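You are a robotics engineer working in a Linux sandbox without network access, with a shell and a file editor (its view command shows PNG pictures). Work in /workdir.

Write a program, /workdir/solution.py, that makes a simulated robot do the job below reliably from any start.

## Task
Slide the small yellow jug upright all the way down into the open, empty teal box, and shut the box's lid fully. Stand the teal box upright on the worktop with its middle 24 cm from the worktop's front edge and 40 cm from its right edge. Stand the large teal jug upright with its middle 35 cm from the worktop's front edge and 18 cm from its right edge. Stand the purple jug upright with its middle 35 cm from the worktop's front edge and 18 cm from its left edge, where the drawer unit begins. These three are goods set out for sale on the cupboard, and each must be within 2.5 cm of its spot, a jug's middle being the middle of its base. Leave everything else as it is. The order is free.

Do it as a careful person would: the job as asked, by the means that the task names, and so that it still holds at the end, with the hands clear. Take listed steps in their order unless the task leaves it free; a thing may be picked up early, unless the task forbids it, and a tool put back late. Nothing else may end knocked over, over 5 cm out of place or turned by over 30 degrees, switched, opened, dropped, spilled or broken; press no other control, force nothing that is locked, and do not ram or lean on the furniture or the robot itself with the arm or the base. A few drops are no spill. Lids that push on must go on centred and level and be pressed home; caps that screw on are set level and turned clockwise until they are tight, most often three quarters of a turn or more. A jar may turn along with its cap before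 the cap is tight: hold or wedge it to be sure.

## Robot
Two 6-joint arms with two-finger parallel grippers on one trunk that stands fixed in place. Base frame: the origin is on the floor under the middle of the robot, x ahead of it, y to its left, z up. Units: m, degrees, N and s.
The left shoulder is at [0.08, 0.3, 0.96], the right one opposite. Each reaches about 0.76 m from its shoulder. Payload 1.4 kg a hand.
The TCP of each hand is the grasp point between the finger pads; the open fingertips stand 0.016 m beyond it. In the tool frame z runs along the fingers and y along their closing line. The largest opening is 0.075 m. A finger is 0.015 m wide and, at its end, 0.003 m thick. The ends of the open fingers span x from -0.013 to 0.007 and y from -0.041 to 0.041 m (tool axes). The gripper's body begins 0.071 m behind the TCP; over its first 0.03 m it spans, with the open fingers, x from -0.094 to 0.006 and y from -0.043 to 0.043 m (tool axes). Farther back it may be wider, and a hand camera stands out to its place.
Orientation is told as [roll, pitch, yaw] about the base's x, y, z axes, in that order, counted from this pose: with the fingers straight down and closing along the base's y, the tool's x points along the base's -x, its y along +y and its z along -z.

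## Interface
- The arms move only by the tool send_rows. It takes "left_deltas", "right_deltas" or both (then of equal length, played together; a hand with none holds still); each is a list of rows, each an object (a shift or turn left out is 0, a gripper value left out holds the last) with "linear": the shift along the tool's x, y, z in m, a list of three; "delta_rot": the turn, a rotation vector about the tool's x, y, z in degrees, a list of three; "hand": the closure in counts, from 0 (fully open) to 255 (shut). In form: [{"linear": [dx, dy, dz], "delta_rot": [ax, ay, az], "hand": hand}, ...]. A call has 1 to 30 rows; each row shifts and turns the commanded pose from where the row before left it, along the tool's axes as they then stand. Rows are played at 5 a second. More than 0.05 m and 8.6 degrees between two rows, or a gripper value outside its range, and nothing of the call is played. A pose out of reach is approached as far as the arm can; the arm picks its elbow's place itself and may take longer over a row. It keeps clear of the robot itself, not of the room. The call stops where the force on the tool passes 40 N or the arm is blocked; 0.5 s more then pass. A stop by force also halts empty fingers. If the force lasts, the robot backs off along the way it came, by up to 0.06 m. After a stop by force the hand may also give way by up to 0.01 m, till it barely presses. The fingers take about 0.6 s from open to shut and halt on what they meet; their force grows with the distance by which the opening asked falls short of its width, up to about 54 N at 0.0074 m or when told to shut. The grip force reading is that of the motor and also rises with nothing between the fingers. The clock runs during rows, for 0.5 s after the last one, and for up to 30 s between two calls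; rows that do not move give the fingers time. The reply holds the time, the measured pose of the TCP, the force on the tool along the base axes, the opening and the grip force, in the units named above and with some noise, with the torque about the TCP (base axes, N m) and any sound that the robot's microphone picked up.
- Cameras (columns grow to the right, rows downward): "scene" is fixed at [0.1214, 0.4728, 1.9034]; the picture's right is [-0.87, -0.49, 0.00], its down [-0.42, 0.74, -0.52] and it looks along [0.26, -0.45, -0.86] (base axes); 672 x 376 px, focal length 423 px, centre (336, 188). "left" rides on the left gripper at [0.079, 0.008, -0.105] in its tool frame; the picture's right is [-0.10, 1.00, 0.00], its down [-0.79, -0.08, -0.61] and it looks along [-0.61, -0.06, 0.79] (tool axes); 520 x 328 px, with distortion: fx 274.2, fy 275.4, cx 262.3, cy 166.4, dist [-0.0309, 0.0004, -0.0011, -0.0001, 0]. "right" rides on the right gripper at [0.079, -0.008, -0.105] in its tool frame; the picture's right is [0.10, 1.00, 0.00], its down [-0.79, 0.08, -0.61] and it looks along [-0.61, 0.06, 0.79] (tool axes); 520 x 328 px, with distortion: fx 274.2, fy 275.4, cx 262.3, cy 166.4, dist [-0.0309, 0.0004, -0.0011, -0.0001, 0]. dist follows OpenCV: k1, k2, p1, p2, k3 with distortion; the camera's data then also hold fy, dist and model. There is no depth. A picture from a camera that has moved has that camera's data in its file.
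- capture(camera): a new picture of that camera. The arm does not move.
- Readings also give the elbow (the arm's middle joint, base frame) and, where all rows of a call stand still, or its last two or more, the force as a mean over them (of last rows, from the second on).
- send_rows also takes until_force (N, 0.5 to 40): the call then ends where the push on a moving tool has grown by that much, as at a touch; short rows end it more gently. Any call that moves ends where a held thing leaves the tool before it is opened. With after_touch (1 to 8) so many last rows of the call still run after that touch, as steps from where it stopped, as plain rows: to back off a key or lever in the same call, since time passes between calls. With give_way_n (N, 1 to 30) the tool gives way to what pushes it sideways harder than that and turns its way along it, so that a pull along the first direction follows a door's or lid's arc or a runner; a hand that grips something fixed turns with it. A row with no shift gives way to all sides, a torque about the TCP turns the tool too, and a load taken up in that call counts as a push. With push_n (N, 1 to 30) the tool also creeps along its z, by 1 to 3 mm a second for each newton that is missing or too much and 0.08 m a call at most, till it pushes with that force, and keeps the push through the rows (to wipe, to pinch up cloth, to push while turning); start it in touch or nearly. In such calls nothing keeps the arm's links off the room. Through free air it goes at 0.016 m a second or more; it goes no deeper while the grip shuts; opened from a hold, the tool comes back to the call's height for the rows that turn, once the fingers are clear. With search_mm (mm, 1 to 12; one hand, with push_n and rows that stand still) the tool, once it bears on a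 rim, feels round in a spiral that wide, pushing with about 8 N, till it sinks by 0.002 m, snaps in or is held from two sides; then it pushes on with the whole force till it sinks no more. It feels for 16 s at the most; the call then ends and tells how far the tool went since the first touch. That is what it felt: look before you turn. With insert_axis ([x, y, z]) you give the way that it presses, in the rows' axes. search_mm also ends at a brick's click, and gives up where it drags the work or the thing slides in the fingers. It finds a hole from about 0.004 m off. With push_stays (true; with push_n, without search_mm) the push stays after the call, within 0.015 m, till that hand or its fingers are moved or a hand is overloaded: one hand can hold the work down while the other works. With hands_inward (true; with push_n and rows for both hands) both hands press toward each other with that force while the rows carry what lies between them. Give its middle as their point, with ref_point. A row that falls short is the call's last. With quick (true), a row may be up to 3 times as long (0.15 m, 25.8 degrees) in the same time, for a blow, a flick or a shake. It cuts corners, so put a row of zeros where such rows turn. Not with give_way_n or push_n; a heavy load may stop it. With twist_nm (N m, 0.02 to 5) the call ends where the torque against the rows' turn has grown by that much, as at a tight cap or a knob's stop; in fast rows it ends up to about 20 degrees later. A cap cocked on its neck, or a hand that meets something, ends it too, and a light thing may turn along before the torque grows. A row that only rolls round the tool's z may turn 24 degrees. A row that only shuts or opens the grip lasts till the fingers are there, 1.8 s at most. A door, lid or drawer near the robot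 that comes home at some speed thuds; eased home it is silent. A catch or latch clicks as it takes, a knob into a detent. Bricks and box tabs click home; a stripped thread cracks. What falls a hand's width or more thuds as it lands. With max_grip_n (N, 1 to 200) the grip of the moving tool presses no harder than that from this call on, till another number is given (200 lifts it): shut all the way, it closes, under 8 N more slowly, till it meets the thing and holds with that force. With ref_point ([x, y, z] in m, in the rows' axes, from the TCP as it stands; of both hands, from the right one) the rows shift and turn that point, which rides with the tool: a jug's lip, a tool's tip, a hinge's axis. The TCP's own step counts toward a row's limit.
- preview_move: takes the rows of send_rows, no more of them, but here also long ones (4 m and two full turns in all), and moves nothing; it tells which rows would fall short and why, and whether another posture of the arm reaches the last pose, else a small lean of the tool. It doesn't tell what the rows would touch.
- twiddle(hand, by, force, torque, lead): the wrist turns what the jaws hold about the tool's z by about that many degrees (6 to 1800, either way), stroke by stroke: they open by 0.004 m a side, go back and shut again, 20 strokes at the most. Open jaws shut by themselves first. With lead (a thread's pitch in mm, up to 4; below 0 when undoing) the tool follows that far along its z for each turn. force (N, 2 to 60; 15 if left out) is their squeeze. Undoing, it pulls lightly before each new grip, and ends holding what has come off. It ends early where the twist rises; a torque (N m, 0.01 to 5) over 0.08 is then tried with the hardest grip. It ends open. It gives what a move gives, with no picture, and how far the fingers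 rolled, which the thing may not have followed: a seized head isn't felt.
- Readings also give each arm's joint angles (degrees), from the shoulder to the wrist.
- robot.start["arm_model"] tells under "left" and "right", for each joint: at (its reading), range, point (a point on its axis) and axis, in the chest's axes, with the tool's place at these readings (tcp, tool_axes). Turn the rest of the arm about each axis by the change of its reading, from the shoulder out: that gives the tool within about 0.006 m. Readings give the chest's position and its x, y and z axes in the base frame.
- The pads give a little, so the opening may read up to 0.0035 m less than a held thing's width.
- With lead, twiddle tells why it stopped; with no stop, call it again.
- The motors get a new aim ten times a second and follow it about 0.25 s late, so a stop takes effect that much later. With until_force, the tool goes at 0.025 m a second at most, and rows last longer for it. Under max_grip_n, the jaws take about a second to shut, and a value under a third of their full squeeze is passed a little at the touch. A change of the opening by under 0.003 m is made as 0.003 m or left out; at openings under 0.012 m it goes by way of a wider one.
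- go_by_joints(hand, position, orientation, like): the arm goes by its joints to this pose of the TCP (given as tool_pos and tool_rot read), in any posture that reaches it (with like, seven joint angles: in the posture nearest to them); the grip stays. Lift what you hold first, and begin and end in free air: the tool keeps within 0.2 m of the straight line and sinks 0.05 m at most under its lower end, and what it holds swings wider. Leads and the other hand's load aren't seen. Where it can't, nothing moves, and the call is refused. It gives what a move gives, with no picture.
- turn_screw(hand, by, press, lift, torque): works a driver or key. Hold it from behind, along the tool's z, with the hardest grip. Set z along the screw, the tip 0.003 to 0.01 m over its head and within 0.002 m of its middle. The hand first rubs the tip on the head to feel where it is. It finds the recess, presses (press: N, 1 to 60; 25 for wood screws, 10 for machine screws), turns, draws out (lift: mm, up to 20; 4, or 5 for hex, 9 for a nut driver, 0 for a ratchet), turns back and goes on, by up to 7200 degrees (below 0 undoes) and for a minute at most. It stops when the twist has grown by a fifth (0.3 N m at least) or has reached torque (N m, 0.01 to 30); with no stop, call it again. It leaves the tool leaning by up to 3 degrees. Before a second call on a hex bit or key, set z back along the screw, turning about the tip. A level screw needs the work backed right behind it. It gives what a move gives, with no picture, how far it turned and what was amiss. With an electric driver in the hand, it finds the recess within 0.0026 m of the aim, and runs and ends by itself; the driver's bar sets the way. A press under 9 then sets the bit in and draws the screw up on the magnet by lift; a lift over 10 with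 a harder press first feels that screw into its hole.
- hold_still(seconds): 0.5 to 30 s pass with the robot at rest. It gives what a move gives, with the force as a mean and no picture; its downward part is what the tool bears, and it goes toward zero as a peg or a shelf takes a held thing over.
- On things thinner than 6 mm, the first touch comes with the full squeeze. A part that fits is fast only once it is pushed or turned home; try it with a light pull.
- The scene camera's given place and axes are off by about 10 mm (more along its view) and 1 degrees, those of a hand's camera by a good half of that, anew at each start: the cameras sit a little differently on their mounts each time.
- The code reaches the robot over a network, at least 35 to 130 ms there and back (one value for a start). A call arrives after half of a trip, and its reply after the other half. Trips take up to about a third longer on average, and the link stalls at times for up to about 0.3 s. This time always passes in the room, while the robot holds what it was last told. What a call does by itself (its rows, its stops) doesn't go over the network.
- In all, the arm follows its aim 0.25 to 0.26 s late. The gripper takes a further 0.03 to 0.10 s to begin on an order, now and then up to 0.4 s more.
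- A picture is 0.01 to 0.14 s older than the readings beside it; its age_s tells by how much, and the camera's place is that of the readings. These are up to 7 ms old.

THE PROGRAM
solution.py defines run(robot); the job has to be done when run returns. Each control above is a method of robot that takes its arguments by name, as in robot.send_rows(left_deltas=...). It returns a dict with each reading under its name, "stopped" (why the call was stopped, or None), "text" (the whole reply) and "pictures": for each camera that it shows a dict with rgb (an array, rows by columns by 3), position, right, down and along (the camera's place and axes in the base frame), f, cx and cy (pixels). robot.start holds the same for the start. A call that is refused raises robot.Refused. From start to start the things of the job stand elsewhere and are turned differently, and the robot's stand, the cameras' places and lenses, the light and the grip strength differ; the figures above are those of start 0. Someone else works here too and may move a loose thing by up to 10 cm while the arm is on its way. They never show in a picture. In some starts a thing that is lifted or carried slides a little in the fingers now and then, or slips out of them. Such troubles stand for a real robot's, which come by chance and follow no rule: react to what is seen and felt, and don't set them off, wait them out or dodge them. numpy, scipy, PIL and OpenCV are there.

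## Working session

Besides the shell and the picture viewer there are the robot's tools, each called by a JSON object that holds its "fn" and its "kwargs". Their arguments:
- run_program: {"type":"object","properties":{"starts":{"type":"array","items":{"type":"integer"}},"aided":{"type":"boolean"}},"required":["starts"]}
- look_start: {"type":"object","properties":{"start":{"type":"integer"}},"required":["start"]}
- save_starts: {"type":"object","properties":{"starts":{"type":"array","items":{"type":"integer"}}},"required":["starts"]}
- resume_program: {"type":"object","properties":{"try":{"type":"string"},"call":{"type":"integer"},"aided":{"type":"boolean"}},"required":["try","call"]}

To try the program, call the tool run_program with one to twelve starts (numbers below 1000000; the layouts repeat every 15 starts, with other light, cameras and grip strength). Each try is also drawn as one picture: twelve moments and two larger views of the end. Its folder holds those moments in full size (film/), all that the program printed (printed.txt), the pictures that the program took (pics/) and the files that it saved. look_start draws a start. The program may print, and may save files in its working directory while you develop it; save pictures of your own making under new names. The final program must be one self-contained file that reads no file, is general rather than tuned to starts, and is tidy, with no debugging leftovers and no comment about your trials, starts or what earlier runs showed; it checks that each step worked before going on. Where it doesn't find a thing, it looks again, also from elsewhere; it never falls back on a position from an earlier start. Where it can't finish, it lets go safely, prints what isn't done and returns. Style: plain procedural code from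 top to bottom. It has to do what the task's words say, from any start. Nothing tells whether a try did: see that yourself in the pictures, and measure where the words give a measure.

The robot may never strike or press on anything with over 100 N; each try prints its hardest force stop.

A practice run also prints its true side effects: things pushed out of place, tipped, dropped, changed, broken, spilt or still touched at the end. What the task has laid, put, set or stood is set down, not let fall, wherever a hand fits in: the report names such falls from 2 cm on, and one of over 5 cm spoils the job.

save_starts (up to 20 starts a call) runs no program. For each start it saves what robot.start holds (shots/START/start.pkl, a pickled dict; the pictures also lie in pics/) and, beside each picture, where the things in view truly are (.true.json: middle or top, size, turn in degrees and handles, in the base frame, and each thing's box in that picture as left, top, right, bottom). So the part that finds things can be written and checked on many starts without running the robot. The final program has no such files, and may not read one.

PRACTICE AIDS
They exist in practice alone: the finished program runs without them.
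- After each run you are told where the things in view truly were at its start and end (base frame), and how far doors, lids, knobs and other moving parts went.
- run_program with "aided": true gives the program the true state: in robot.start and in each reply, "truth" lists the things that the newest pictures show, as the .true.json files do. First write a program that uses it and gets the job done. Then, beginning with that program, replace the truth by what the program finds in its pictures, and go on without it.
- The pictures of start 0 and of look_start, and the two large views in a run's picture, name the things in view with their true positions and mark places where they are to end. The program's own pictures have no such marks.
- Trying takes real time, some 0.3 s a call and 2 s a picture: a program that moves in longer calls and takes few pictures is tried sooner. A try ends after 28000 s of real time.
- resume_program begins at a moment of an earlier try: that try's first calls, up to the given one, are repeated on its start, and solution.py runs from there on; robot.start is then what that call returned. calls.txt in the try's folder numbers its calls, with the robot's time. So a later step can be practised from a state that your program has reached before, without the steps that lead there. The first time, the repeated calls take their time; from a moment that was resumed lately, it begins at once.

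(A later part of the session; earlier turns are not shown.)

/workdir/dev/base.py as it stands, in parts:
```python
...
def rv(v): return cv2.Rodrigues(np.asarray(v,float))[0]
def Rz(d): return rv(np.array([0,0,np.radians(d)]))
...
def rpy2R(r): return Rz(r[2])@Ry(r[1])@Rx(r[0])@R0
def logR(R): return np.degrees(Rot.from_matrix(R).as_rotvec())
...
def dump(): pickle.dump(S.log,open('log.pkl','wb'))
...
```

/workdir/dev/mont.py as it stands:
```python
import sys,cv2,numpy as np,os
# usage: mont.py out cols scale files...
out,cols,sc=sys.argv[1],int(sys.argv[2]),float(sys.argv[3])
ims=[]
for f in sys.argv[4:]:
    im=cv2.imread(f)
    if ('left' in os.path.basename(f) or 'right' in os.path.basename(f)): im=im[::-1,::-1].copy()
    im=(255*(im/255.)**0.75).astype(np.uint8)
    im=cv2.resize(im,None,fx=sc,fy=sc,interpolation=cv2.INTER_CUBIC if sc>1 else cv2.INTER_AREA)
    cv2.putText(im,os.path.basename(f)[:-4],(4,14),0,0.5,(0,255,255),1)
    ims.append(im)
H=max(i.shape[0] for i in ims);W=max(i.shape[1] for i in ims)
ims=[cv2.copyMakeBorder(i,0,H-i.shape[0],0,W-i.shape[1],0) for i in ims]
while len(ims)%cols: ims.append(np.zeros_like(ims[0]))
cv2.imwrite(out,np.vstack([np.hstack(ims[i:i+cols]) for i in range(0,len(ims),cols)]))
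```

{"fn": "run_program", "kwargs": {"starts": [2,10], "aided": true}}

```text
start 2: the program ran to its end; ended at 79 s after 90 calls; force stops 0; side effects: none; picture: runs/004_start2/film.png
truly, at the start (base frame, m): small vacuum jug middle [0.552, -0.159, 0.945], turned 60.0 degrees; small jug box middle [0.589, 0.091, 0.966], turned -180.0 degrees; small jug box lid middle [0.589, 0.003, 1.103], turned to 133.6 degrees (shut 0.0, open 170.0); large vacuum jug middle [0.474, -0.399, 0.972], turned -180.0 degrees; medium vacuum jug middle [0.495, 0.299, 0.957], turned -180.0 degrees; medium jug lid middle [0.511, 0.299, 1.04], turned 180.0 degrees; large jug lid middle [0.49, -0.399, 1.07], turned 180.0 degrees; small jug lid middle [0.544, -0.173, 1.015], turned 60.0 degrees; right store cupboard door middle [0.397, -0.249, 0.491], turned to 0.0 degrees (shut 0.0, open 108.0); left store cupboard door middle [0.397, 0.149, 0.491], turned to 0.0 degrees (shut 0.0, open 108.0)
truly, at the end (base frame, m): small vacuum jug middle [0.552, -0.159, 0.945], turned 60.0 degrees; small jug box middle [0.589, 0.091, 0.966], turned -180.0 degrees; small jug box lid middle [0.589, 0.003, 1.103], turned to 133.6 degrees (shut 0.0, open 170.0); large vacuum jug middle [0.474, -0.399, 0.972], turned -180.0 degrees; medium vacuum jug middle [0.495, 0.299, 0.957], turned -180.0 degrees; small jug lid middle [0.544, -0.173, 1.015], turned 60.0 degrees; medium jug lid middle [0.511, 0.299, 1.04], turned 180.0 degrees; large jug lid middle [0.49, -0.399, 1.07], turned 180.0 degrees
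truly, parts that move: small jug box lid turns from 0 (shut) to 170 (open) degrees: 133.6 at the start, 133.6 to 133.6 on the way, 133.6 at the end; right store cupboard door turns from 0 (shut) to 108 (open) degrees: 0 at the start, 0 to 0 on the way, 0 at the end; left store cupboard door turns from 0 (shut) to 108 (open) degrees: 0 at the start, 0 to 0 on the way, 0 at the end
76] err [ 0.4  1.5 -2.4] [-0.4 -0.1  0.3] F [-1.9, 5.1, -4.4] gap 0.075 0.1 
 l t 48.2 p [0.3005 0.1495 1.0202] err [ 0.5 -0.5  0.2] [0.  0.2 0.2] F [-0.5, 1.1, -1.0] gap 0.075 0.1 
 l t 50.3 p [0.3509 0.099  1.0513] err [ 0.9 -1.   1.3] [ 0.6 -0.3  0.1] F [-1.7, 0.6, -1.9] gap 0.075 0.1 
 l t 51.1 p [0.3507 0.0996 1.0498] err [ 0.7 -0.4 -0.2] [ 0.1 -0.  -0.2] F [1.5, -2.8, 1.7] gap 0.075 0.1 
 l t 52.6 p [0.3587 0.052  1.1449] err [-1.3  2.   4.9] [-0.9 -0.3 -0.3] F [-4.8, 6.5, -9.1] gap 0.075 0.0 
 l t 53.4 p [0.3602 0.0489 1.1387] err [ 0.2 -1.1 -1.3] [ 0.2  0.2 -0.1] F [-1.6, 4.7, -3.9] gap 0.075 0.1 
UNREACHABLE [0.36 0.05 1.02] 0.12527993755361455
UNREACHABLE [0.36 0.05 1.02] 0.12527993755361455
 l t 55.9 p [0.3603 0.0494 1.017 ] err [ 0.3 -0.6 -3. ] [0.6 0.4 0.4] F [1.3, -2.7, 2.5] gap 0.075 0.1 
 l t 56.7 p [0.3601 0.0502 1.0187] err [ 0.1  0.2 -1.3] [0.2 0.2 0.1] F [2.1, -2.3, 1.5] gap 0.075 0.0 
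 l t 58.6 p [0.3307 0.1492 1.1504] err [ 0.7 -0.8  0.4] [-0.2 -0.7 -1. ] F [-1.7, -0.7, -5.2] gap 0.075 0.0 
 l t 59.3 p [0.3287 0.1509 1.1519] err [-1.3  0.9  1.9] [-0.3 -0.2  0.1] F [0.8, 0.0, 0.9] gap 0.075 0.2 
 l t 61.2 p [0.4476 0.2516 1.2008] err [-2.4  1.6  0.8] [ 0.1 -0.4  0.6] F [-1.9, -1.2, -2.0] gap 0.075 0.1 
 l t 62.0 p [0.45   0.2511 1.1997] err [ 0.   1.1 -0.3] [ 0.2 -0.   0.3] F [-3.2, -0.3, -4.1] gap 0.075 0.1 
UNREACHABLE [0.45 0.25 1.2 ] 0.128615929052937
UNREACHABLE [0.45 0.25 1.2 ] 0.128615929052937
 l t 64.0 p [0.3028 0.3008 1.1522] err [2.8 0.8 2.2] [-0.2  0.  -0.6] F [1.6, -0.2, 2.6] gap 0.075 0.0 
 l t 64.8 p [0.2988 0.3004 1.1487] err [-1.2  0.4 -1.3] [0.1 0.3 0.1] F [2.1, 1.5, 3.2] gap 0.075 0.0 
 l t 66.6 p [0.2988 0.3001 1.1486] err [ 0.  -0.3 -0.1] [0. 0. 0.] F [1.5, 1.9, 2.4] gap 0.037 0.0  left_mean force: [1.28, 1.33, 2.55] right_mean force: [0.5, 0.67, 1.39]
 l t 68.3 p [0.2984 0.3004 1.1485] err [-0.4  0.3 -0.1] [0. 0. 0.] F [1.2, 1.8, 2.5] gap 0.0 39.2  left_mean force: [1.47, 0.41, 2.95] right_mean force: [1.01, 0.69, 0.94]
 l t 70.2 p [0.2983 0.3001 1.1484] err [-0.1 -0.3 -0.1] [0. 0. 0.] F [0.7, 0.4, 1.6] gap 0.075 0.1  left_mean force: [0.89, 0.62, 2.5] right_mean force: [0.58, 0.79, 1.12]
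 r t 72.7 p [ 0.2981 -0.0509  1.1505] err [-1.9 -0.9  0.5] [ 0.   0.4 -0. ] F [-0.1, -2.7, -1.1] gap 0.075 0.1 
 l t 75.8 p [0.2708 0.1007 1.1687] err [ 0.8  0.7 -1.3] [-0.2 -0.   0.8] F [-2.4, 1.5, -6.0] gap 0.075 0.0 
 r t 79.1 p [ 0.2999 -0.0506  1.1492] err [-0.1 -0.6 -0.8] [-0.2 -0.4 -0.3] F [-6.0, 0.7, -6.2] gap 0.075 0.1

start 10: the program ran to its end; ended at 78 s after 90 calls; force stops 0; side effects: none; picture: runs/004_start10/film.png
truly, at the start (base frame, m): small vacuum jug middle [0.564, -0.184, 0.945], turned -86.0 degrees; small jug box middle [0.594, 0.119, 0.966], turned -180.0 degrees; store cupboard worktop top [0.648, 0.0, 0.87], turned -90.0 degrees; small jug box lid middle [0.594, 0.031, 1.103], turned to 133.6 degrees (shut 0.0, open 170.0); large vacuum jug middle [0.518, -0.319, 0.972], turned -180.0 degrees; medium vacuum jug middle [0.468, 0.332, 0.957], turned -180.0 degrees; medium jug lid middle [0.484, 0.332, 1.04], turned 180.0 degrees; small jug lid middle [0.563, -0.168, 1.015], turned -86.0 degrees; large jug lid middle [0.534, -0.319, 1.07], turned 180.0 degrees; right store cupboard door middle [0.397, -0.199, 0.491], turned to 0.0 degrees (shut 0.0, open 108.0); left store cupboard door middle [0.397, 0.199, 0.491], turned to 0.0 degrees (shut 0.0, open 108.0)
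truly, at the end (base frame, m): small vacuum jug middle [0.564, -0.184, 0.945], turned -86.0 degrees; small jug box middle [0.594, 0.119, 0.966], turned -180.0 degrees; store cupboard worktop top [0.648, 0.0, 0.87], turned -90.0 degrees; small jug box lid middle [0.594, 0.031, 1.103], turned to 133.6 degrees (shut 0.0, open 170.0); large vacuum jug middle [0.518, -0.319, 0.972], turned -180.0 degrees; medium vacuum jug middle [0.468, 0.332, 0.957], turned -180.0 degrees; small jug lid middle [0.563, -0.168, 1.015], turned -86.0 degrees; medium jug lid middle [0.484, 0.332, 1.04], turned 180.0 degrees; large jug lid middle [0.534, -0.319, 1.07], turned 180.0 degrees
truly, parts that move: small jug box lid turns from 0 (shut) to 170 (open) degrees: 133.6 at the start, 133.6 to 133.6 on the way, 133.6 at the end; right store cupboard door turns from 0 (shut) to 108 (open) degrees: 0 at the start, 0 to 0 on the way, 0 at the end; left store cupboard door turns from 0 (shut) to 108 (open) degrees: 0 at the start, 0 to 0 on the way, 0 at the end
4  1.6 -2.7] [-0.1 -0.1  0.4] F [-1.9, 5.4, -3.4] gap 0.075 0.1 
 l t 47.4 p [0.3002 0.1498 1.0199] err [ 0.2 -0.2 -0.1] [-0.1  0.1  0.2] F [0.2, 4.1, -2.0] gap 0.075 0.1 
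 l t 49.4 p [0.3512 0.0979 1.0517] err [ 1.2 -2.1  1.7] [ 0.3 -0.3  0.2] F [0.5, -2.5, 2.4] gap 0.075 0.0 
 l t 50.1 p [0.3501 0.1001 1.0505] err [0.1 0.1 0.5] [ 0.3 -0.2 -0. ] F [2.0, -2.9, 2.2] gap 0.075 0.0 
 l t 51.6 p [0.3583 0.053  1.1416] err [-1.7  3.   1.6] [-0.7  0.3 -0.5] F [-4.0, 5.7, -6.9] gap 0.075 0.0 
 l t 52.3 p [0.3613 0.0487 1.1388] err [ 1.3 -1.3 -1.2] [ 0.   0.2 -0.2] F [-2.2, 3.9, -6.1] gap 0.075 0.0 
UNREACHABLE [0.36 0.05 1.02] 0.12517827858260563
UNREACHABLE [0.36 0.05 1.02] 0.12517827858260563
 l t 54.8 p [0.3617 0.0496 1.0184] err [ 1.7 -0.4 -1.6] [0.7 0.2 1. ] F [3.2, -3.7, 2.7] gap 0.075 0.0 
 l t 55.5 p [0.3596 0.0497 1.0191] err [-0.4 -0.3 -0.9] [-0.2 -0.1 -0.2] F [-1.1, -0.1, -1.0] gap 0.075 0.1 
 l t 57.3 p [0.3285 0.1498 1.1499] err [-1.5 -0.2 -0.1] [-0.1 -0.4 -1.1] F [-2.5, 1.1, -7.5] gap 0.075 0.1 
 l t 58.1 p [0.3297 0.1502 1.1514] err [-0.3  0.2  1.4] [-0.1 -0.1  0.1] F [-2.3, 1.7, -5.5] gap 0.075 0.0 
 l t 59.9 p [0.4503 0.2522 1.2007] err [0.3 2.2 0.7] [ 0.2 -0.1  0.7] F [4.8, 1.4, 6.3] gap 0.075 0.0 
 l t 60.8 p [0.4501 0.2505 1.1996] err [ 0.1  0.5 -0.4] [-0.1  0.1  0.3] F [-2.6, 0.4, -3.4] gap 0.075 0.1 
UNREACHABLE [0.45 0.25 1.2 ] 0.12890476200325693
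UNREACHABLE [0.45 0.25 1.2 ] 0.12890476200325693
 l t 62.8 p [0.3018 0.3011 1.1526] err [1.8 1.1 2.6] [-0.  -0.4 -0.9] F [1.3, -0.8, 3.7] gap 0.075 0.0 
 l t 63.5 p [0.3003 0.3014 1.1496] err [ 0.3  1.4 -0.4] [0.1 0.1 0.3] F [0.7, 1.6, 2.4] gap 0.075 0.1 
 l t 65.2 p [0.3003 0.301  1.1495] err [ 0.  -0.4 -0.1] [-0.1  0.1 -0.2] F [1.4, -0.1, 2.4] gap 0.0371 0.1  left_mean force: [0.8, 0.83, 1.27] right_mean force: [0.48, -0.33, 0.4]
 l t 66.8 p [0.3003 0.3013 1.1495] err [0.  0.3 0. ] [0.1 0.  0.3] F [0.0, 0.9, 0.6] gap 0.0 43.0  left_mean force: [0.8, 1.21, 1.11] right_mean force: [0.33, -0.23, 0.85]
 l t 68.6 p [0.3002 0.3012 1.1494] err [-0.1 -0.1 -0.1] [0. 0. 0.] F [1.2, -0.1, 0.4] gap 0.0746 0.0  left_mean force: [0.87, 0.15, 1.21] right_mean force: [0.55, -0.16, 0.37]
 r t 71.0 p [ 0.2984 -0.051   1.1488] err [-1.6 -1.  -1.2] [0.5 0.4 0.3] F [0.8, -4.1, -4.5] gap 0.0748 0.1 
 l t 74.2 p [0.2697 0.1001 1.1676] err [-0.3  0.1 -2.4] [-0.   0.1  0.5] F [-0.5, 0.5, -2.6] gap 0.0746 0.0 
 r t 77.4 p [ 0.3    -0.0494  1.1498] err [ 0.   0.6 -0.2] [-0.2 -0.7 -0.5] F [-3.2, 0.8, -4.1] gap 0.0748 0.0
```

```bash
cd /workdir; cd runs/004_start2/pics; ls *.png | tr '\n' ' '; python3 ../../../dev/mont.py /workdir/z.png 5 0.62 $(ls *left.png *right.png | tail -n +3)
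```

```text
000_left.png 000_right.png 000_scene.png 001_left.png 004_left.png 005_right.png 009_right.png 010_scene.png 013_right.png 016_right.png 020_right.png 023_right.png 027_right.png 030_right.png 031_right.png 035_right.png 038_right.png 042_right.png 043_right.png 046_right.png 049_right.png 051_right.png 056_left.png 059_left.png 063_left.png 066_left.png 070_left.png 073_left.png 074_left.png 078_left.png 081_left.png 085_left.png 086_left.png 089_left.png 091_left.png 094_left.png 099_left.png 101_left.png 102_right.png 103_scene.png 
```

View /workdir/z.png

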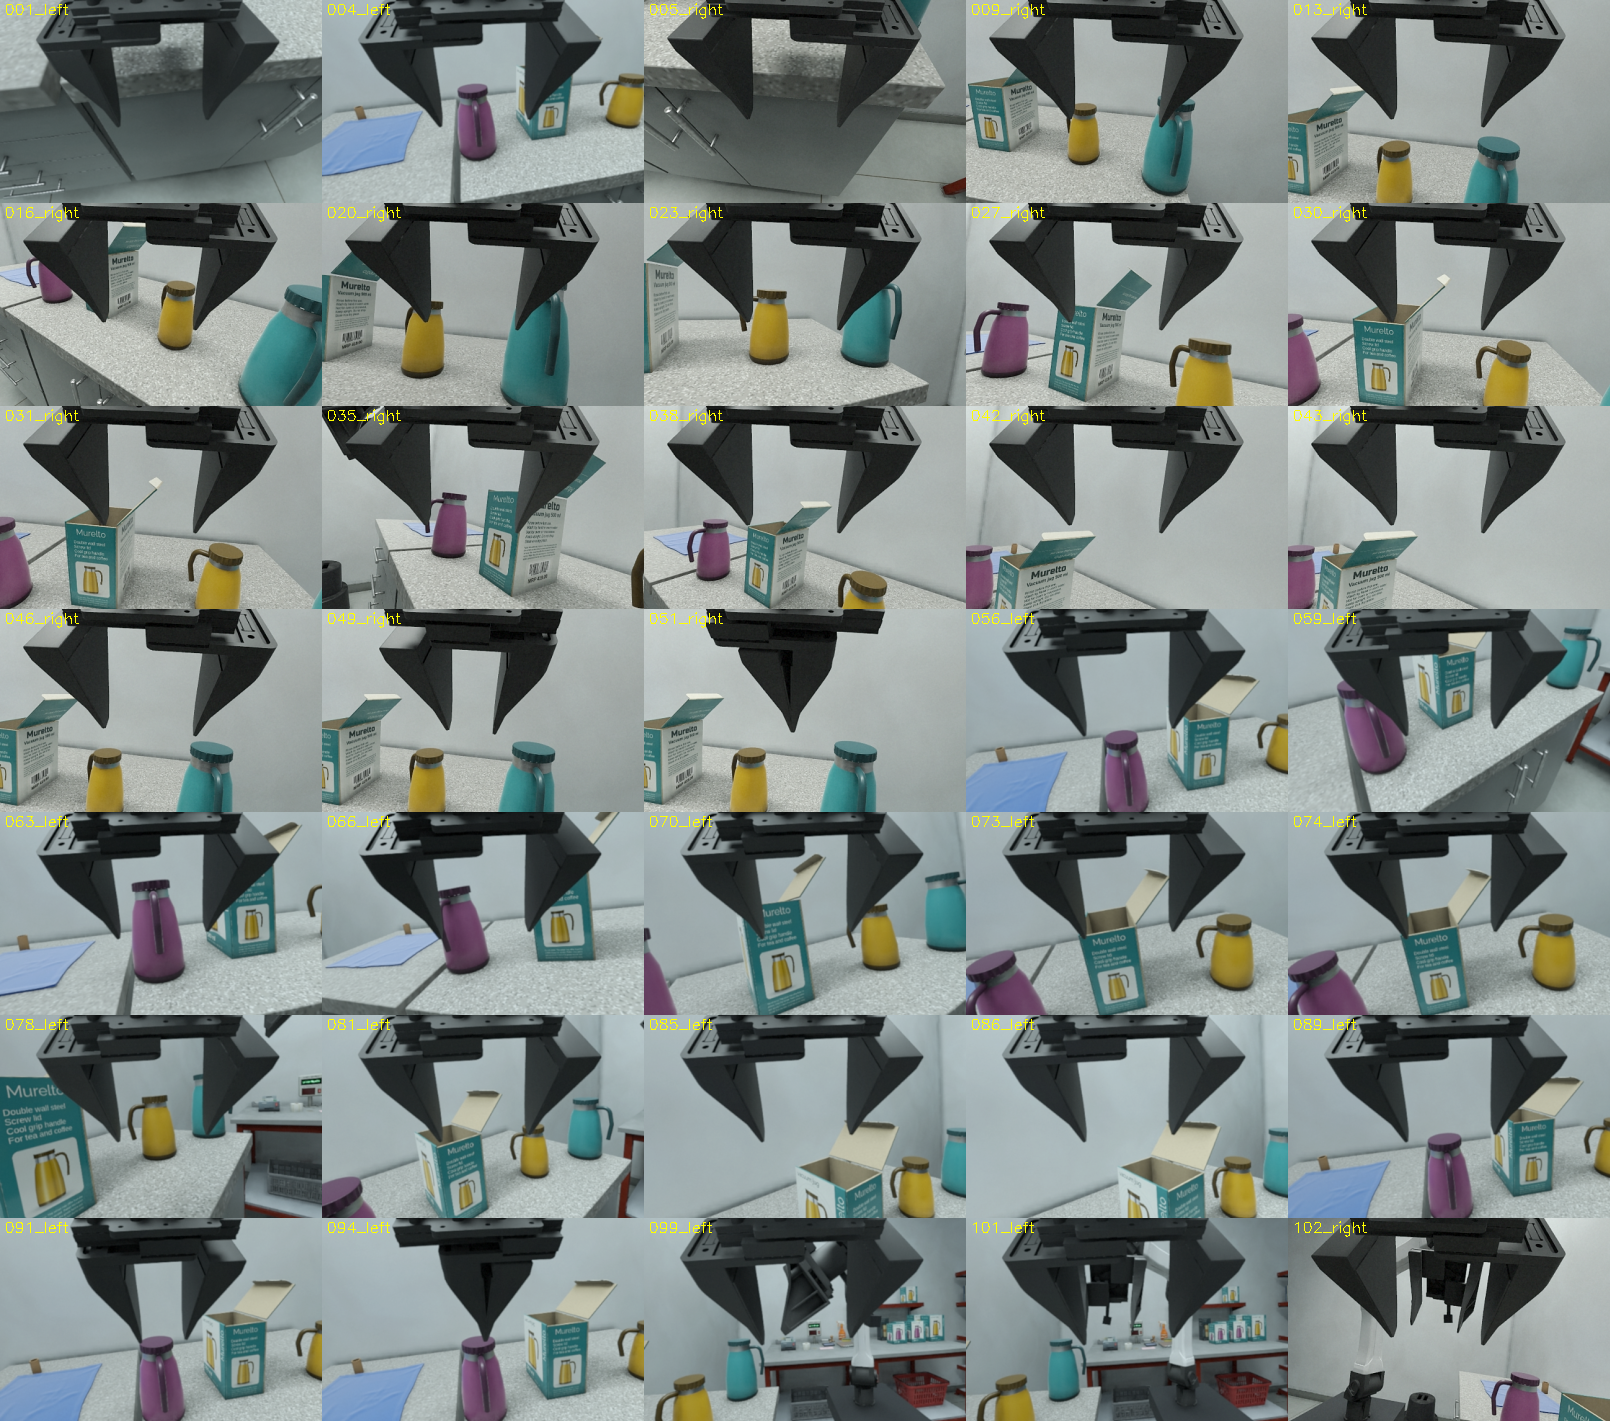

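```bash
cd /workdir; python3 -c "
import cv2,numpy as np
def g(f,x0,x1,y0,y1,s=4):
    im=cv2.imread(f)[::-1,::-1][y0:y1,x0:x1]
    im=cv2.resize(im,None,fx=s,fy=s,interpolation=cv2.INTER_CUBIC)
    return (255*(im/255.)**0.75).astype(np.uint8)
d='runs/004_start2/pics/'
a=g(d+'027_right.png',0,440,100,328,3)
b=g(d+'030_right.png',0,440,100,328,3)
cv2.imwrite('z.png',np.vstack([a,b]))
"
```

```text
(no output)
```

View /workdir/z.png

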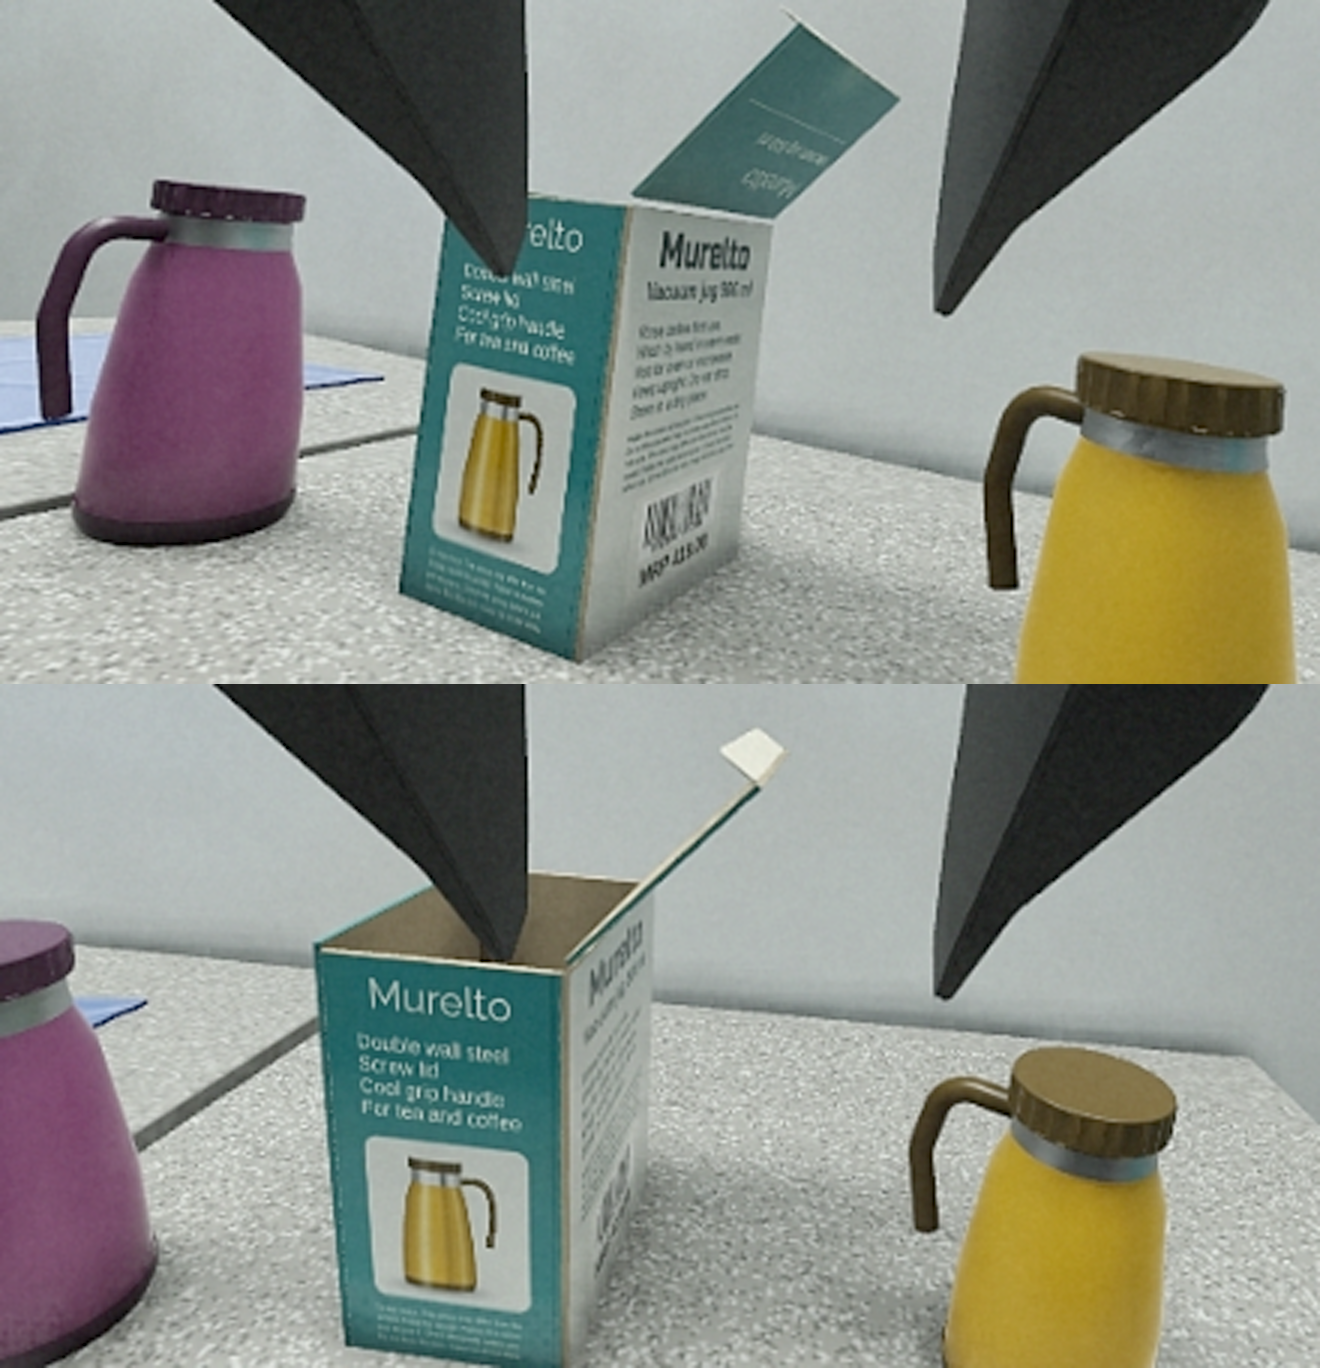

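```bash
cd /workdir; cat > dev/vis0.py <<'E'
import numpy as np, cv2, pickle, json
from base import *
from scipy.ndimage import map_coordinates
TOP=0.87
JUGS={'yellow':dict(R=0.045,H=0.150,lid=0.032),'purple':dict(R=0.051,H=0.175,lid=0.036),'teal':dict(R=0.057,H=0.205,lid=0.0395)}
NAMES={'yellow':'small','purple':'medium','teal':'large'}
HUE={'yellow':46,'teal':182,'purple':-42,'card':38}
def ramp(x,a,b): return np.clip((x-a)/(b-a),0,1)
def view(pic):
    rgb=pic['rgb'].astype(np.float32)
    v=dict(t=np.array(pic['position'],float),f=np.array([pic['f'],pic.get('fy',pic['f'])]),c=np.array([pic['cx'],pic['cy']])-0.5,k=np.array(pic.get('dist',np.zeros(5))))
    u,_,vt=np.linalg.svd(np.array([pic['right'],pic['down'],pic['along']]).T);v['R']=u@vt
    px=rgb[::4,::4].reshape(-1,3);L=px.mean(1)
    g=px[(L>np.percentile(L,45))&(np.ptp(px,axis=1)<0.3*L)]
    white=np.median(g/g.mean(1,keepdims=True),axis=0)*np.median(g.mean(1))
    im=cv2.GaussianBlur(rgb/white.astype(np.float32),(0,0),0.8)
    r,gg,b=im.transpose(2,0,1);L=im.mean(2)
    a,bb=r-(gg+b)/2,(gg-b)*0.866
    hue,sat=np.degrees(np.arctan2(bb,a)),np.hypot(a,bb)/(L+0.12)
    def near(h,w): return ramp(np.abs((hue-h+180)%360-180),w+12,w)
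    v['im']=im;v['rgb']=pic['rgb'];v['sat']=sat;v['hue']=hue
    v['yellow']=near(46,14)*ramp(sat,0.25,0.55)
    v['teal']=near(182,18)*ramp(sat,0.15,0.4)
    v['purple']=near(-42,20)*ramp(sat,0.12,0.35)
    v['card']=near(40,16)*ramp(sat,0.08,0.18)*ramp(sat,0.7,0.5)
    v['dark']=ramp(L,0.5,0.3)
    v['any']=np.ones_like(L)
    return v
def project(v,P,R=None,t=None):
    R=v['R'] if R is None else R;t=v['t'] if t is None else t
    q=(P-t)@R;z=np.maximum(q[...,2],0.01)
    x,y=np.clip(q[...,0]/z,-2,2),np.clip(q[...,1]/z,-2,2);r2=x*x+y*y;k=v['k']
    s=1+k[0]*r2+k[1]*r2*r2
    return np.stack([x*s+2*k[2]*x*y+k[3]*(r2+2*x*x),y*s+k[2]*(r2+2*y*y)+2*k[3]*x*y],-1)*v['f']+v['c']
def sample(img,uv):
    uv=uv.astype(np.float32);sh=uv.shape[:-1];uv=uv.reshape(-1,sh[-1],2)
    out=cv2.remap(img,uv[...,0],uv[...,1],cv2.INTER_LINEAR,borderMode=cv2.BORDER_REPLICATE)
    return out.reshape(sh+img.shape[2:])
def profile(name,z):
    j=JUGS[name]
    return np.interp(z/j['H'],j.get('zz',[0,0.25,0.5,0.72,0.8,0.85]),np.array(j.get('rr',[1,0.98,0.91,0.8,0.72,0.64]))*j['R'])
def jug_edges(name,eye):
    """points, tangents, outward, kind in the jug's frame"""
    j=JUGS[name];H=j['H'];d=np.hypot(eye[0],eye[1]);a0=np.arctan2(eye[1],eye[0]);out=[]
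    def add(r,z,a,tan,o,kind):
        r,z,a=np.broadcast_arrays(r,z,a);e=np.stack([np.cos(a),np.sin(a),0*a],1);up=np.array([0,0,1.]);
        P=e*r[:,None]+up*z[:,None]
        if tan is None: T=np.cross(up,e);O=e*o[0]+up*o[1]
        else: T=up+e*np.broadcast_to(tan,r.shape)[:,None];O=e
        for i in range(len(P)): out.append((P[i],T[i],O[i],kind))
    z=np.linspace(0.1*H,0.82*H,24);r=profile(name,z);s=(profile(name,z+0.003)-profile(name,z-0.003))/0.006
    c=(r+s*(eye[2]-z))/d;ok=np.abs(c)<0.9
    for sg in (1,-1):
        add(r[ok],z[ok],a0+sg*np.arccos(c[ok]),s[ok],None,'body')
        add(j['lid'],H+np.linspace(-0.009,-0.001,3),a0+sg*np.arccos(j['lid']/d),0,None,'lidside')
    front=a0+np.linspace(-1,1,15)
    add(j['R']*j.get('foot',0.98),0.,front,None,(0,-1),'foot')
    add(j['R'],j.get('ring',0.008),front,None,(0,-1),'ring')
    add(j['lid']*0.9,j.get('collar',H-0.026),front,None,(0,1),'collar')
    add(j['lid'],H-0.013,front,None,(0,-1),'lidlow')
    if eye[2]>H+0.003: add(j['lid']-0.0005,H+0.003,front+np.pi,None,(0,1),'lidtop')
    else: add(j['lid']-0.0005,H+0.003,front,None,(0,1),'lidtop')
    P,T,O,K=map(np.array,zip(*out));return P,T,O,K
BOX=np.array([0.147,0.105,0.193])
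def box_edges(eye):
    a,b,h=BOX[0]/2,BOX[1]/2,BOX[2];out=[]
    for s in (1,-1):
        if eye[0]*s>a+0.03:
            for y in (b,-b):
                for z in np.linspace(0.01,h-0.01,14): out.append(([s*a,y,z],[0,0,1],[0,y,0],'boxside'))
            for y in np.linspace(-b+0.008,b-0.008,10):
                out.append(([s*a,y,0],[0,1,0],[0,0,-1],'boxfoot'));out.append(([s*a,y,h],[0,1,0],[0,0,1],'boxtop'))
    P,T,O,K=map(np.array,zip(*out));return P,T,O/np.linalg.norm(O,axis=1)[:,None],K
def search(v,P,T,O,inside,outside,reach,R,t):
    uv=project(v,P,R,t);tg=project(v,P+1e-3*T,R,t)-uv;n=tg[:,::-1]*[1,-1];n/=np.linalg.norm(n,axis=1)[:,None]+1e-9
    n*=np.sign(np.sum(n*(project(v,P+1e-3*O,R,t)-uv),1))[:,None]
    s=np.arange(-reach-3,reach+3.1,0.5);pts=uv[:,None]+s[None,:,None]*n[:,None]
    col=sample(v['im'],pts);g=np.linalg.norm(col[:,7:-5]-col[:,5:-7],axis=2)
    pi=np.zeros(pts.shape[:2]);po=pi.copy()
    for k in set(inside): m=inside==k;pi[m]=sample(v[k],pts[m])
    dark=sample(v['dark'],pts)*(1-np.maximum(sample(v['purple'],pts),np.maximum(sample(v['yellow'],pts),sample(v['teal'],pts))))
    if outside is not None:
        val=np.clip(pi[:,2:-10]-pi[:,11:-1],0,1)*np.where(outside[:,None],1,1-dark[:,12:])
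    h,w=v['im'].shape[:2];c=pts[:,6:-6];val*=(c[...,0]>3)&(c[...,0]<w-4)&(c[...,1]>3)&(c[...,1]<h-4)
    sc=g*val*np.exp(-0.5*(s[6:-6]/reach)**2);i=np.clip(sc.argmax(1),1,sc.shape[1]-2);r=np.arange(len(P))
    for _ in range(2): i=np.clip(i+(g[r,i+1]>g[r,i])-1*(g[r,i-1]>g[r,i]),1,sc.shape[1]-2)
    off=s[6:-6][i]+0.5*np.clip(0.5*(g[r,i-1]-g[r,i+1])/np.minimum(g[r,i-1]-2*g[r,i]+g[r,i+1],-1e-6),-1,1)
    return uv+off[:,None]*n,n,sc.max(1)>0.04
def truth_objs(tr):
    d={o['name']:o for o in tr};out={}
    for c,n in NAMES.items():
        if n+' vacuum jug' in d:
            o=d[n+' vacuum jug'];y=np.radians(o['yaw'])
            out[c]=(np.array([o['centre'][0]-0.0165*np.cos(y),o['centre'][1]-0.0165*np.sin(y),o['foot_top_z'][0]]),o['yaw'])
    if 'small jug box' in d:
        o=d['small jug box'];out['box']=(np.array([*o['centre'][:2],o['foot_top_z'][0]]),(o['yaw']+360)%360-180)
    return out
def all_edges(objs,eye):
    A=[]
    for n,(p,y) in objs.items():
        Ro=Rz(y)
        try: P,T,O,K=box_edges((eye-p)@Ro) if n=='box' else jug_edges(n,(eye-p)@Ro)
        except ValueError: continue
        ins=np.where(K=='foot','dark','teal' if n=='box' else n)
        A.append((P@Ro.T+p,T@Ro.T,O@Ro.T,K,ins,np.array([n]*len(P))))
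    return [np.concatenate(x) for x in zip(*A)]
def fit_cam(v,objs,reaches=(30,20,12,8,5,3,3),R=None,t=None):
    R,t=(v['R'].copy(),v['t'].copy()) if R is None else (R,t)
    for reach in reaches:
        P,T,O,K,ins,who=all_edges(objs,t)
        uv,n,ok=search(v,P,T,O,ins,K=='ring',reach,R,t);ok&=K!='ring'
        for it in range(4):
            r=np.sum((project(v,P,R,t)-uv)*n,1)
            Jm=np.stack([np.sum((project(v,P,rv(d[:3])@R,t+d[3:])-uv)*n,1)-r for d in np.eye(6)*1e-5],1)/1e-5
            w=ok/(1+(r/(reach/4))**2)/(reach/4)**2
            pr=np.array([1/0.1]*3+[1/0.012]*3)**2;x=np.r_[np.radians(logR(R@v['R'].T)),t-v['t']]
            Hs=Jm.T@(Jm*w[:,None])+np.diag(pr)
            d=-np.linalg.solve(Hs,Jm.T@(w*r)+pr*x);R=rv(d[:3])@R;t=t+d[3:]
    r=np.sum((project(v,P,R,t)-uv)*n,1)
    return R,t,dict(P=P,K=K,who=who,r=r,ok=ok,uv=uv,n=n,sd=np.sqrt(np.diag(np.linalg.inv(Hs))))
def draw(v,R,t,d,s=2):
    im=cv2.resize((255*(v['rgb'][:,:,::-1]/255.)**0.75).astype(np.uint8),None,fx=s,fy=s,interpolation=cv2.INTER_CUBIC)
    for p,o,r in zip(project(v,d['P'],R,t),d['ok'],d['r']):
        cv2.circle(im,tuple(np.round((p+0.5)*s-0.5).astype(int).tolist()),1,(0,255,0) if o and abs(r)<1 else (0,0,255) if o else (255,0,0),-1)
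    return im
E
cat > dev/t1.py <<'E'
from vis0 import *
import sys
run=sys.argv[1];s=int(run.split('start')[1])%15
log=pickle.load(open(f'../runs/{run}/log.pkl','rb'))
objs=truth_objs(json.load(open(f'../shots/{s}/pics/000_scene.true.json'))['things'])
ims=[];res=[]
for i,(tag,cam,r,last) in enumerate(log):
    v=view(r['pictures'][cam]);R,t,d=fit_cam(v,objs)
    good=d['ok']&(np.abs(d['r'])<1.5)
    if cam!='scene':
        p,Rt=np.array(last[cam+'_tool_pos']),rpy2R(last[cam+'_tool_rot']);dR=R@v['R'].T
        tcp=t+dR@(p-v['t'])
        print(i,cam,good.sum(),d['ok'].sum(),'rot(w)',logR(dR).round(1),'rot(tool)',(Rt.T@logR(dR)).round(1),'tcp',((tcp-p)*1000).round(1),'tool',(Rt.T@(tcp-p)*1000).round(1),'sd',np.degrees(d['sd'][:3]).max().round(2),(d['sd'][3:].max()*1000).round(1))
        ims.append(draw(v,R,t,d)[::-1,::-1])
    else: print(i,cam,good.sum(),logR(R@v['R'].T).round(2),(t-v['t'])*1000)
    res.append((R,t,good.sum()))
pickle.dump(res,open(f'/tmp/{run}.pkl','wb'))
k=[1,3,6,8,9,19]
cv2.imwrite('../z.png',np.vstack([np.hstack([ims[a],ims[b]]) for a,b in zip(k[::2],k[1::2])]))
E
cd dev; python3 t1.py 004_start2
```

```text
0 left 6 8 rot(w) [-0.7  0.3 -3.3] rot(tool) [0.8 0.3 3.3] tcp [  0.6  -8.4 -11. ] tool [-0.4 -8.3 11.1] sd 5.0 11.8
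1 left 163 178 rot(w) [ 2.   4.1 -1.5] rot(tool) [-0.8  4.1  2.3] tcp [-9.8  1.2 -0.5] tool [ 8.4  1.2 -5.2] sd 0.29 2.1
2 right 9 9 rot(w) [ 5.8 -3.4  4.2] rot(tool) [-5.8 -3.4 -4.2] tcp [ 2.9 23.1  3.8] tool [-2.9 23.2 -3.6] sd 2.27 11.7
3 right 205 220 rot(w) [-0.5 -1.6  1. ] rot(tool) [-0.2 -1.6 -1.1] tcp [-5.2 -6.6 13.1] tool [ -3.3  -6.6 -13.7] sd 0.19 1.3
4 scene 296 [ 0.5   0.34 -0.4 ] [-0.8286 -7.0374 -2.1574]
5 right 151 164 rot(w) [-0.9 -1.7  0.7] rot(tool) [ 0.2 -1.8 -1.1] tcp [-7.2 -4.7 13.5] tool [ -3.7  -4.8 -14.8] sd 0.22 1.4
6 right 154 173 rot(w) [-0.2 -2.1  1. ] rot(tool) [ 0.6 -1.8 -1.3] tcp [ 0.5 -4.7 11.2] tool [ -3.4  -4.4 -10.8] sd 0.2 1.1
7 right 137 150 rot(w) [-1.1 -2.   0.3] rot(tool) [ 0.4 -2.  -1. ] tcp [-9.1 -3.5 11.5] tool [ -2.9  -3.5 -14.4] sd 0.23 1.4
8 right 140 163 rot(w) [-0.  -1.3 -0.1] rot(tool) [-0.3 -1.2  0.4] tcp [-10.1   1.1   3.9] tool [ 4.  -3.3 -9.5] sd 0.27 1.7
9 right 183 205 rot(w) [-0.5 -2.1  0.8] rot(tool) [ 0.1 -1.8 -1.4] tcp [-9.1 -4.1  8.7] tool [ -1.4  -0.8 -13.2] sd 0.18 1.0
10 right 147 175 rot(w) [-0.2 -1.5  1. ] rot(tool) [-0.5 -1.5 -0.9] tcp [-7.9 -2.4  5.8] tool [ 2.6 -2.4 -9.4] sd 0.22 1.2
11 right 141 175 rot(w) [-0.2 -1.5  0.9] rot(tool) [-0.4 -1.5 -0.9] tcp [-8.2 -1.8  5.8] tool [ 2.9 -1.8 -9.6] sd 0.21 1.1
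12 right 141 144 rot(w) [-1.1 -2.1  0.1] rot(tool) [ 1.4 -0.5 -1.8] tcp [-6.6 -5.7 15.2] tool [ -6.1   1.4 -16.4] sd 0.26 1.7
13 right 168 184 rot(w) [-0.5 -2.2  0.6] rot(tool) [ 0.6 -1.7 -1.5] tcp [-5.9 -4.3 12.8] tool [ -4.   -0.9 -14.1] sd 0.18 1.2
14 right 65 69 rot(w) [-1.2 -2.3  0.7] rot(tool) [ 0.9 -1.4 -2.2] tcp [-1.2 -2.3 17.7] tool [-12.6  -1.6 -12.6] sd 0.3 6.0
15 right 70 72 rot(w) [-1.3 -2.4  0.8] rot(tool) [ 0.8 -1.4 -2.3] tcp [ 0.6  1.1 16.7] tool [-13.8   0.5  -9.4] sd 0.31 5.5
16 right 154 165 rot(w) [-0.8 -2.3  0.8] rot(tool) [ 0.1 -2.3 -1.1] tcp [-8.1 -6.8 11.1] tool [ -2.   -6.8 -13.6] sd 0.2 1.2
17 right 152 162 rot(w) [-1.  -2.2  0.6] rot(tool) [ 0.2 -2.2 -1.1] tcp [-8.6 -5.4 11.5] tool [ -2.1  -5.3 -14.2] sd 0.2 1.3
18 right 155 162 rot(w) [-0.9 -2.   0.5] rot(tool) [ 0.3 -2.  -1. ] tcp [-8.1 -4.8 12.4] tool [ -3.   -4.7 -14.5] sd 0.2 1.3
19 left 136 158 rot(w) [ 2.1  4.6 -1.3] rot(tool) [-0.7  4.6  2.4] tcp [-7.6  0.5 -1.6] tool [ 6.7  0.4 -3.8] sd 0.24 1.5
20 left 147 178 rot(w) [ 1.7  4.  -1.9] rot(tool) [1.  4.4 1.7] tcp [-4.8  6.9  8.1] tool [  3.2   4.1 -10.4] sd 0.2 1.0
21 left 106 119 rot(w) [ 2.2  3.9 -1.4] rot(tool) [-0.4  3.9  2.5] tcp [-8.8  2.3 -9.7] tool [13.1  2.3 -0.6] sd 0.26 1.5
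22 left 76 91 rot(w) [ 5.4  3.1 -1.6] rot(tool) [-3.3  0.5  5.5] tcp [-4.8 10.5  1.3] tool [-1.  11.6 -0.8] sd 0.53 3.4
23 left 191 231 rot(w) [ 5.5  3.2 -1.2] rot(tool) [-1.3  4.9  4. ] tcp [ 0.6 13.1 -6.7] tool [ 7.8 12.5  0.6] sd 0.2 1.2
24 left 158 187 rot(w) [ 5.3  2.7 -2.4] rot(tool) [-2.7  2.7  5.1] tcp [ 0.4 18.5 -0.7] tool [ 0.1 18.5  0.9] sd 0.2 1.0
25 left 159 186 rot(w) [ 5.3  2.6 -2.4] rot(tool) [-2.7  2.6  5.1] tcp [ 0.2 18.6 -1. ] tool [ 0.5 18.6  0.9] sd 0.2 1.0
26 left 169 191 rot(w) [4.4 1.3 0.2] rot(tool) [-1.3  4.2  1.3] tcp [-7.6 15.8 -9.3] tool [18.   4.4 -7. ] sd 0.23 1.2
27 left 184 231 rot(w) [ 4.4  3.1 -1.4] rot(tool) [-0.6  4.9  2.5] tcp [-3.1 11.9 -1.5] tool [ 7.1  8.8 -5.1] sd 0.17 1.0
28 left 135 156 rot(w) [ 2.6  4.  -0.5] rot(tool) [0.2 4.8 0.6] tcp [-8.4 10.   3.3] tool [  5.    4.5 -11.7] sd 0.17 1.4
29 left 136 156 rot(w) [ 2.6  4.  -0.5] rot(tool) [0.2 4.8 0.5] tcp [-8.2  9.9  3.2] tool [  4.9   4.6 -11.4] sd 0.17 1.4
30 left 137 156 rot(w) [ 2.1  4.2 -1.1] rot(tool) [-0.7  4.1  2.2] tcp [-9.8  1.4 -4.8] tool [10.3  1.4 -3.5] sd 0.22 1.4
31 left 136 152 rot(w) [ 2.1  4.1 -1.1] rot(tool) [-0.7  4.1  2.2] tcp [-9.7  1.5 -5.2] tool [10.5  1.5 -3.1] sd 0.22 1.4
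32 left 131 149 rot(w) [ 2.1  4.3 -1.1] rot(tool) [-0.7  4.3  2.3] tcp [-8.6  1.2 -4.3] tool [ 9.1  1.2 -3. ] sd 0.23 1.5
33 left 154 177 rot(w) [1.7 1.6 1. ] rot(tool) [ 0.2  1.7 -1.8] tcp [-15.7  26.2   1.8] tool [ 14.8 -15.4 -21.9] sd 0.26 2.3
34 left 155 179 rot(w) [1.7 1.5 0.9] rot(tool) [ 0.2  1.7 -1.8] tcp [-15.7  25.8   1.1] tool [ 15.1 -15.4 -21.2] sd 0.26 2.3
35 right 56 64 rot(w) [-0.1 -2.9 -0.1] rot(tool) [ 1.8  0.1 -2.3] tcp [-2.2 -0.5 16.8] tool [-13.4   2.1 -10.1] sd 0.39 3.4
36 scene 268 [ 0.41  0.29 -0.43] [-1.3978 -5.6816 -3.3234]
```

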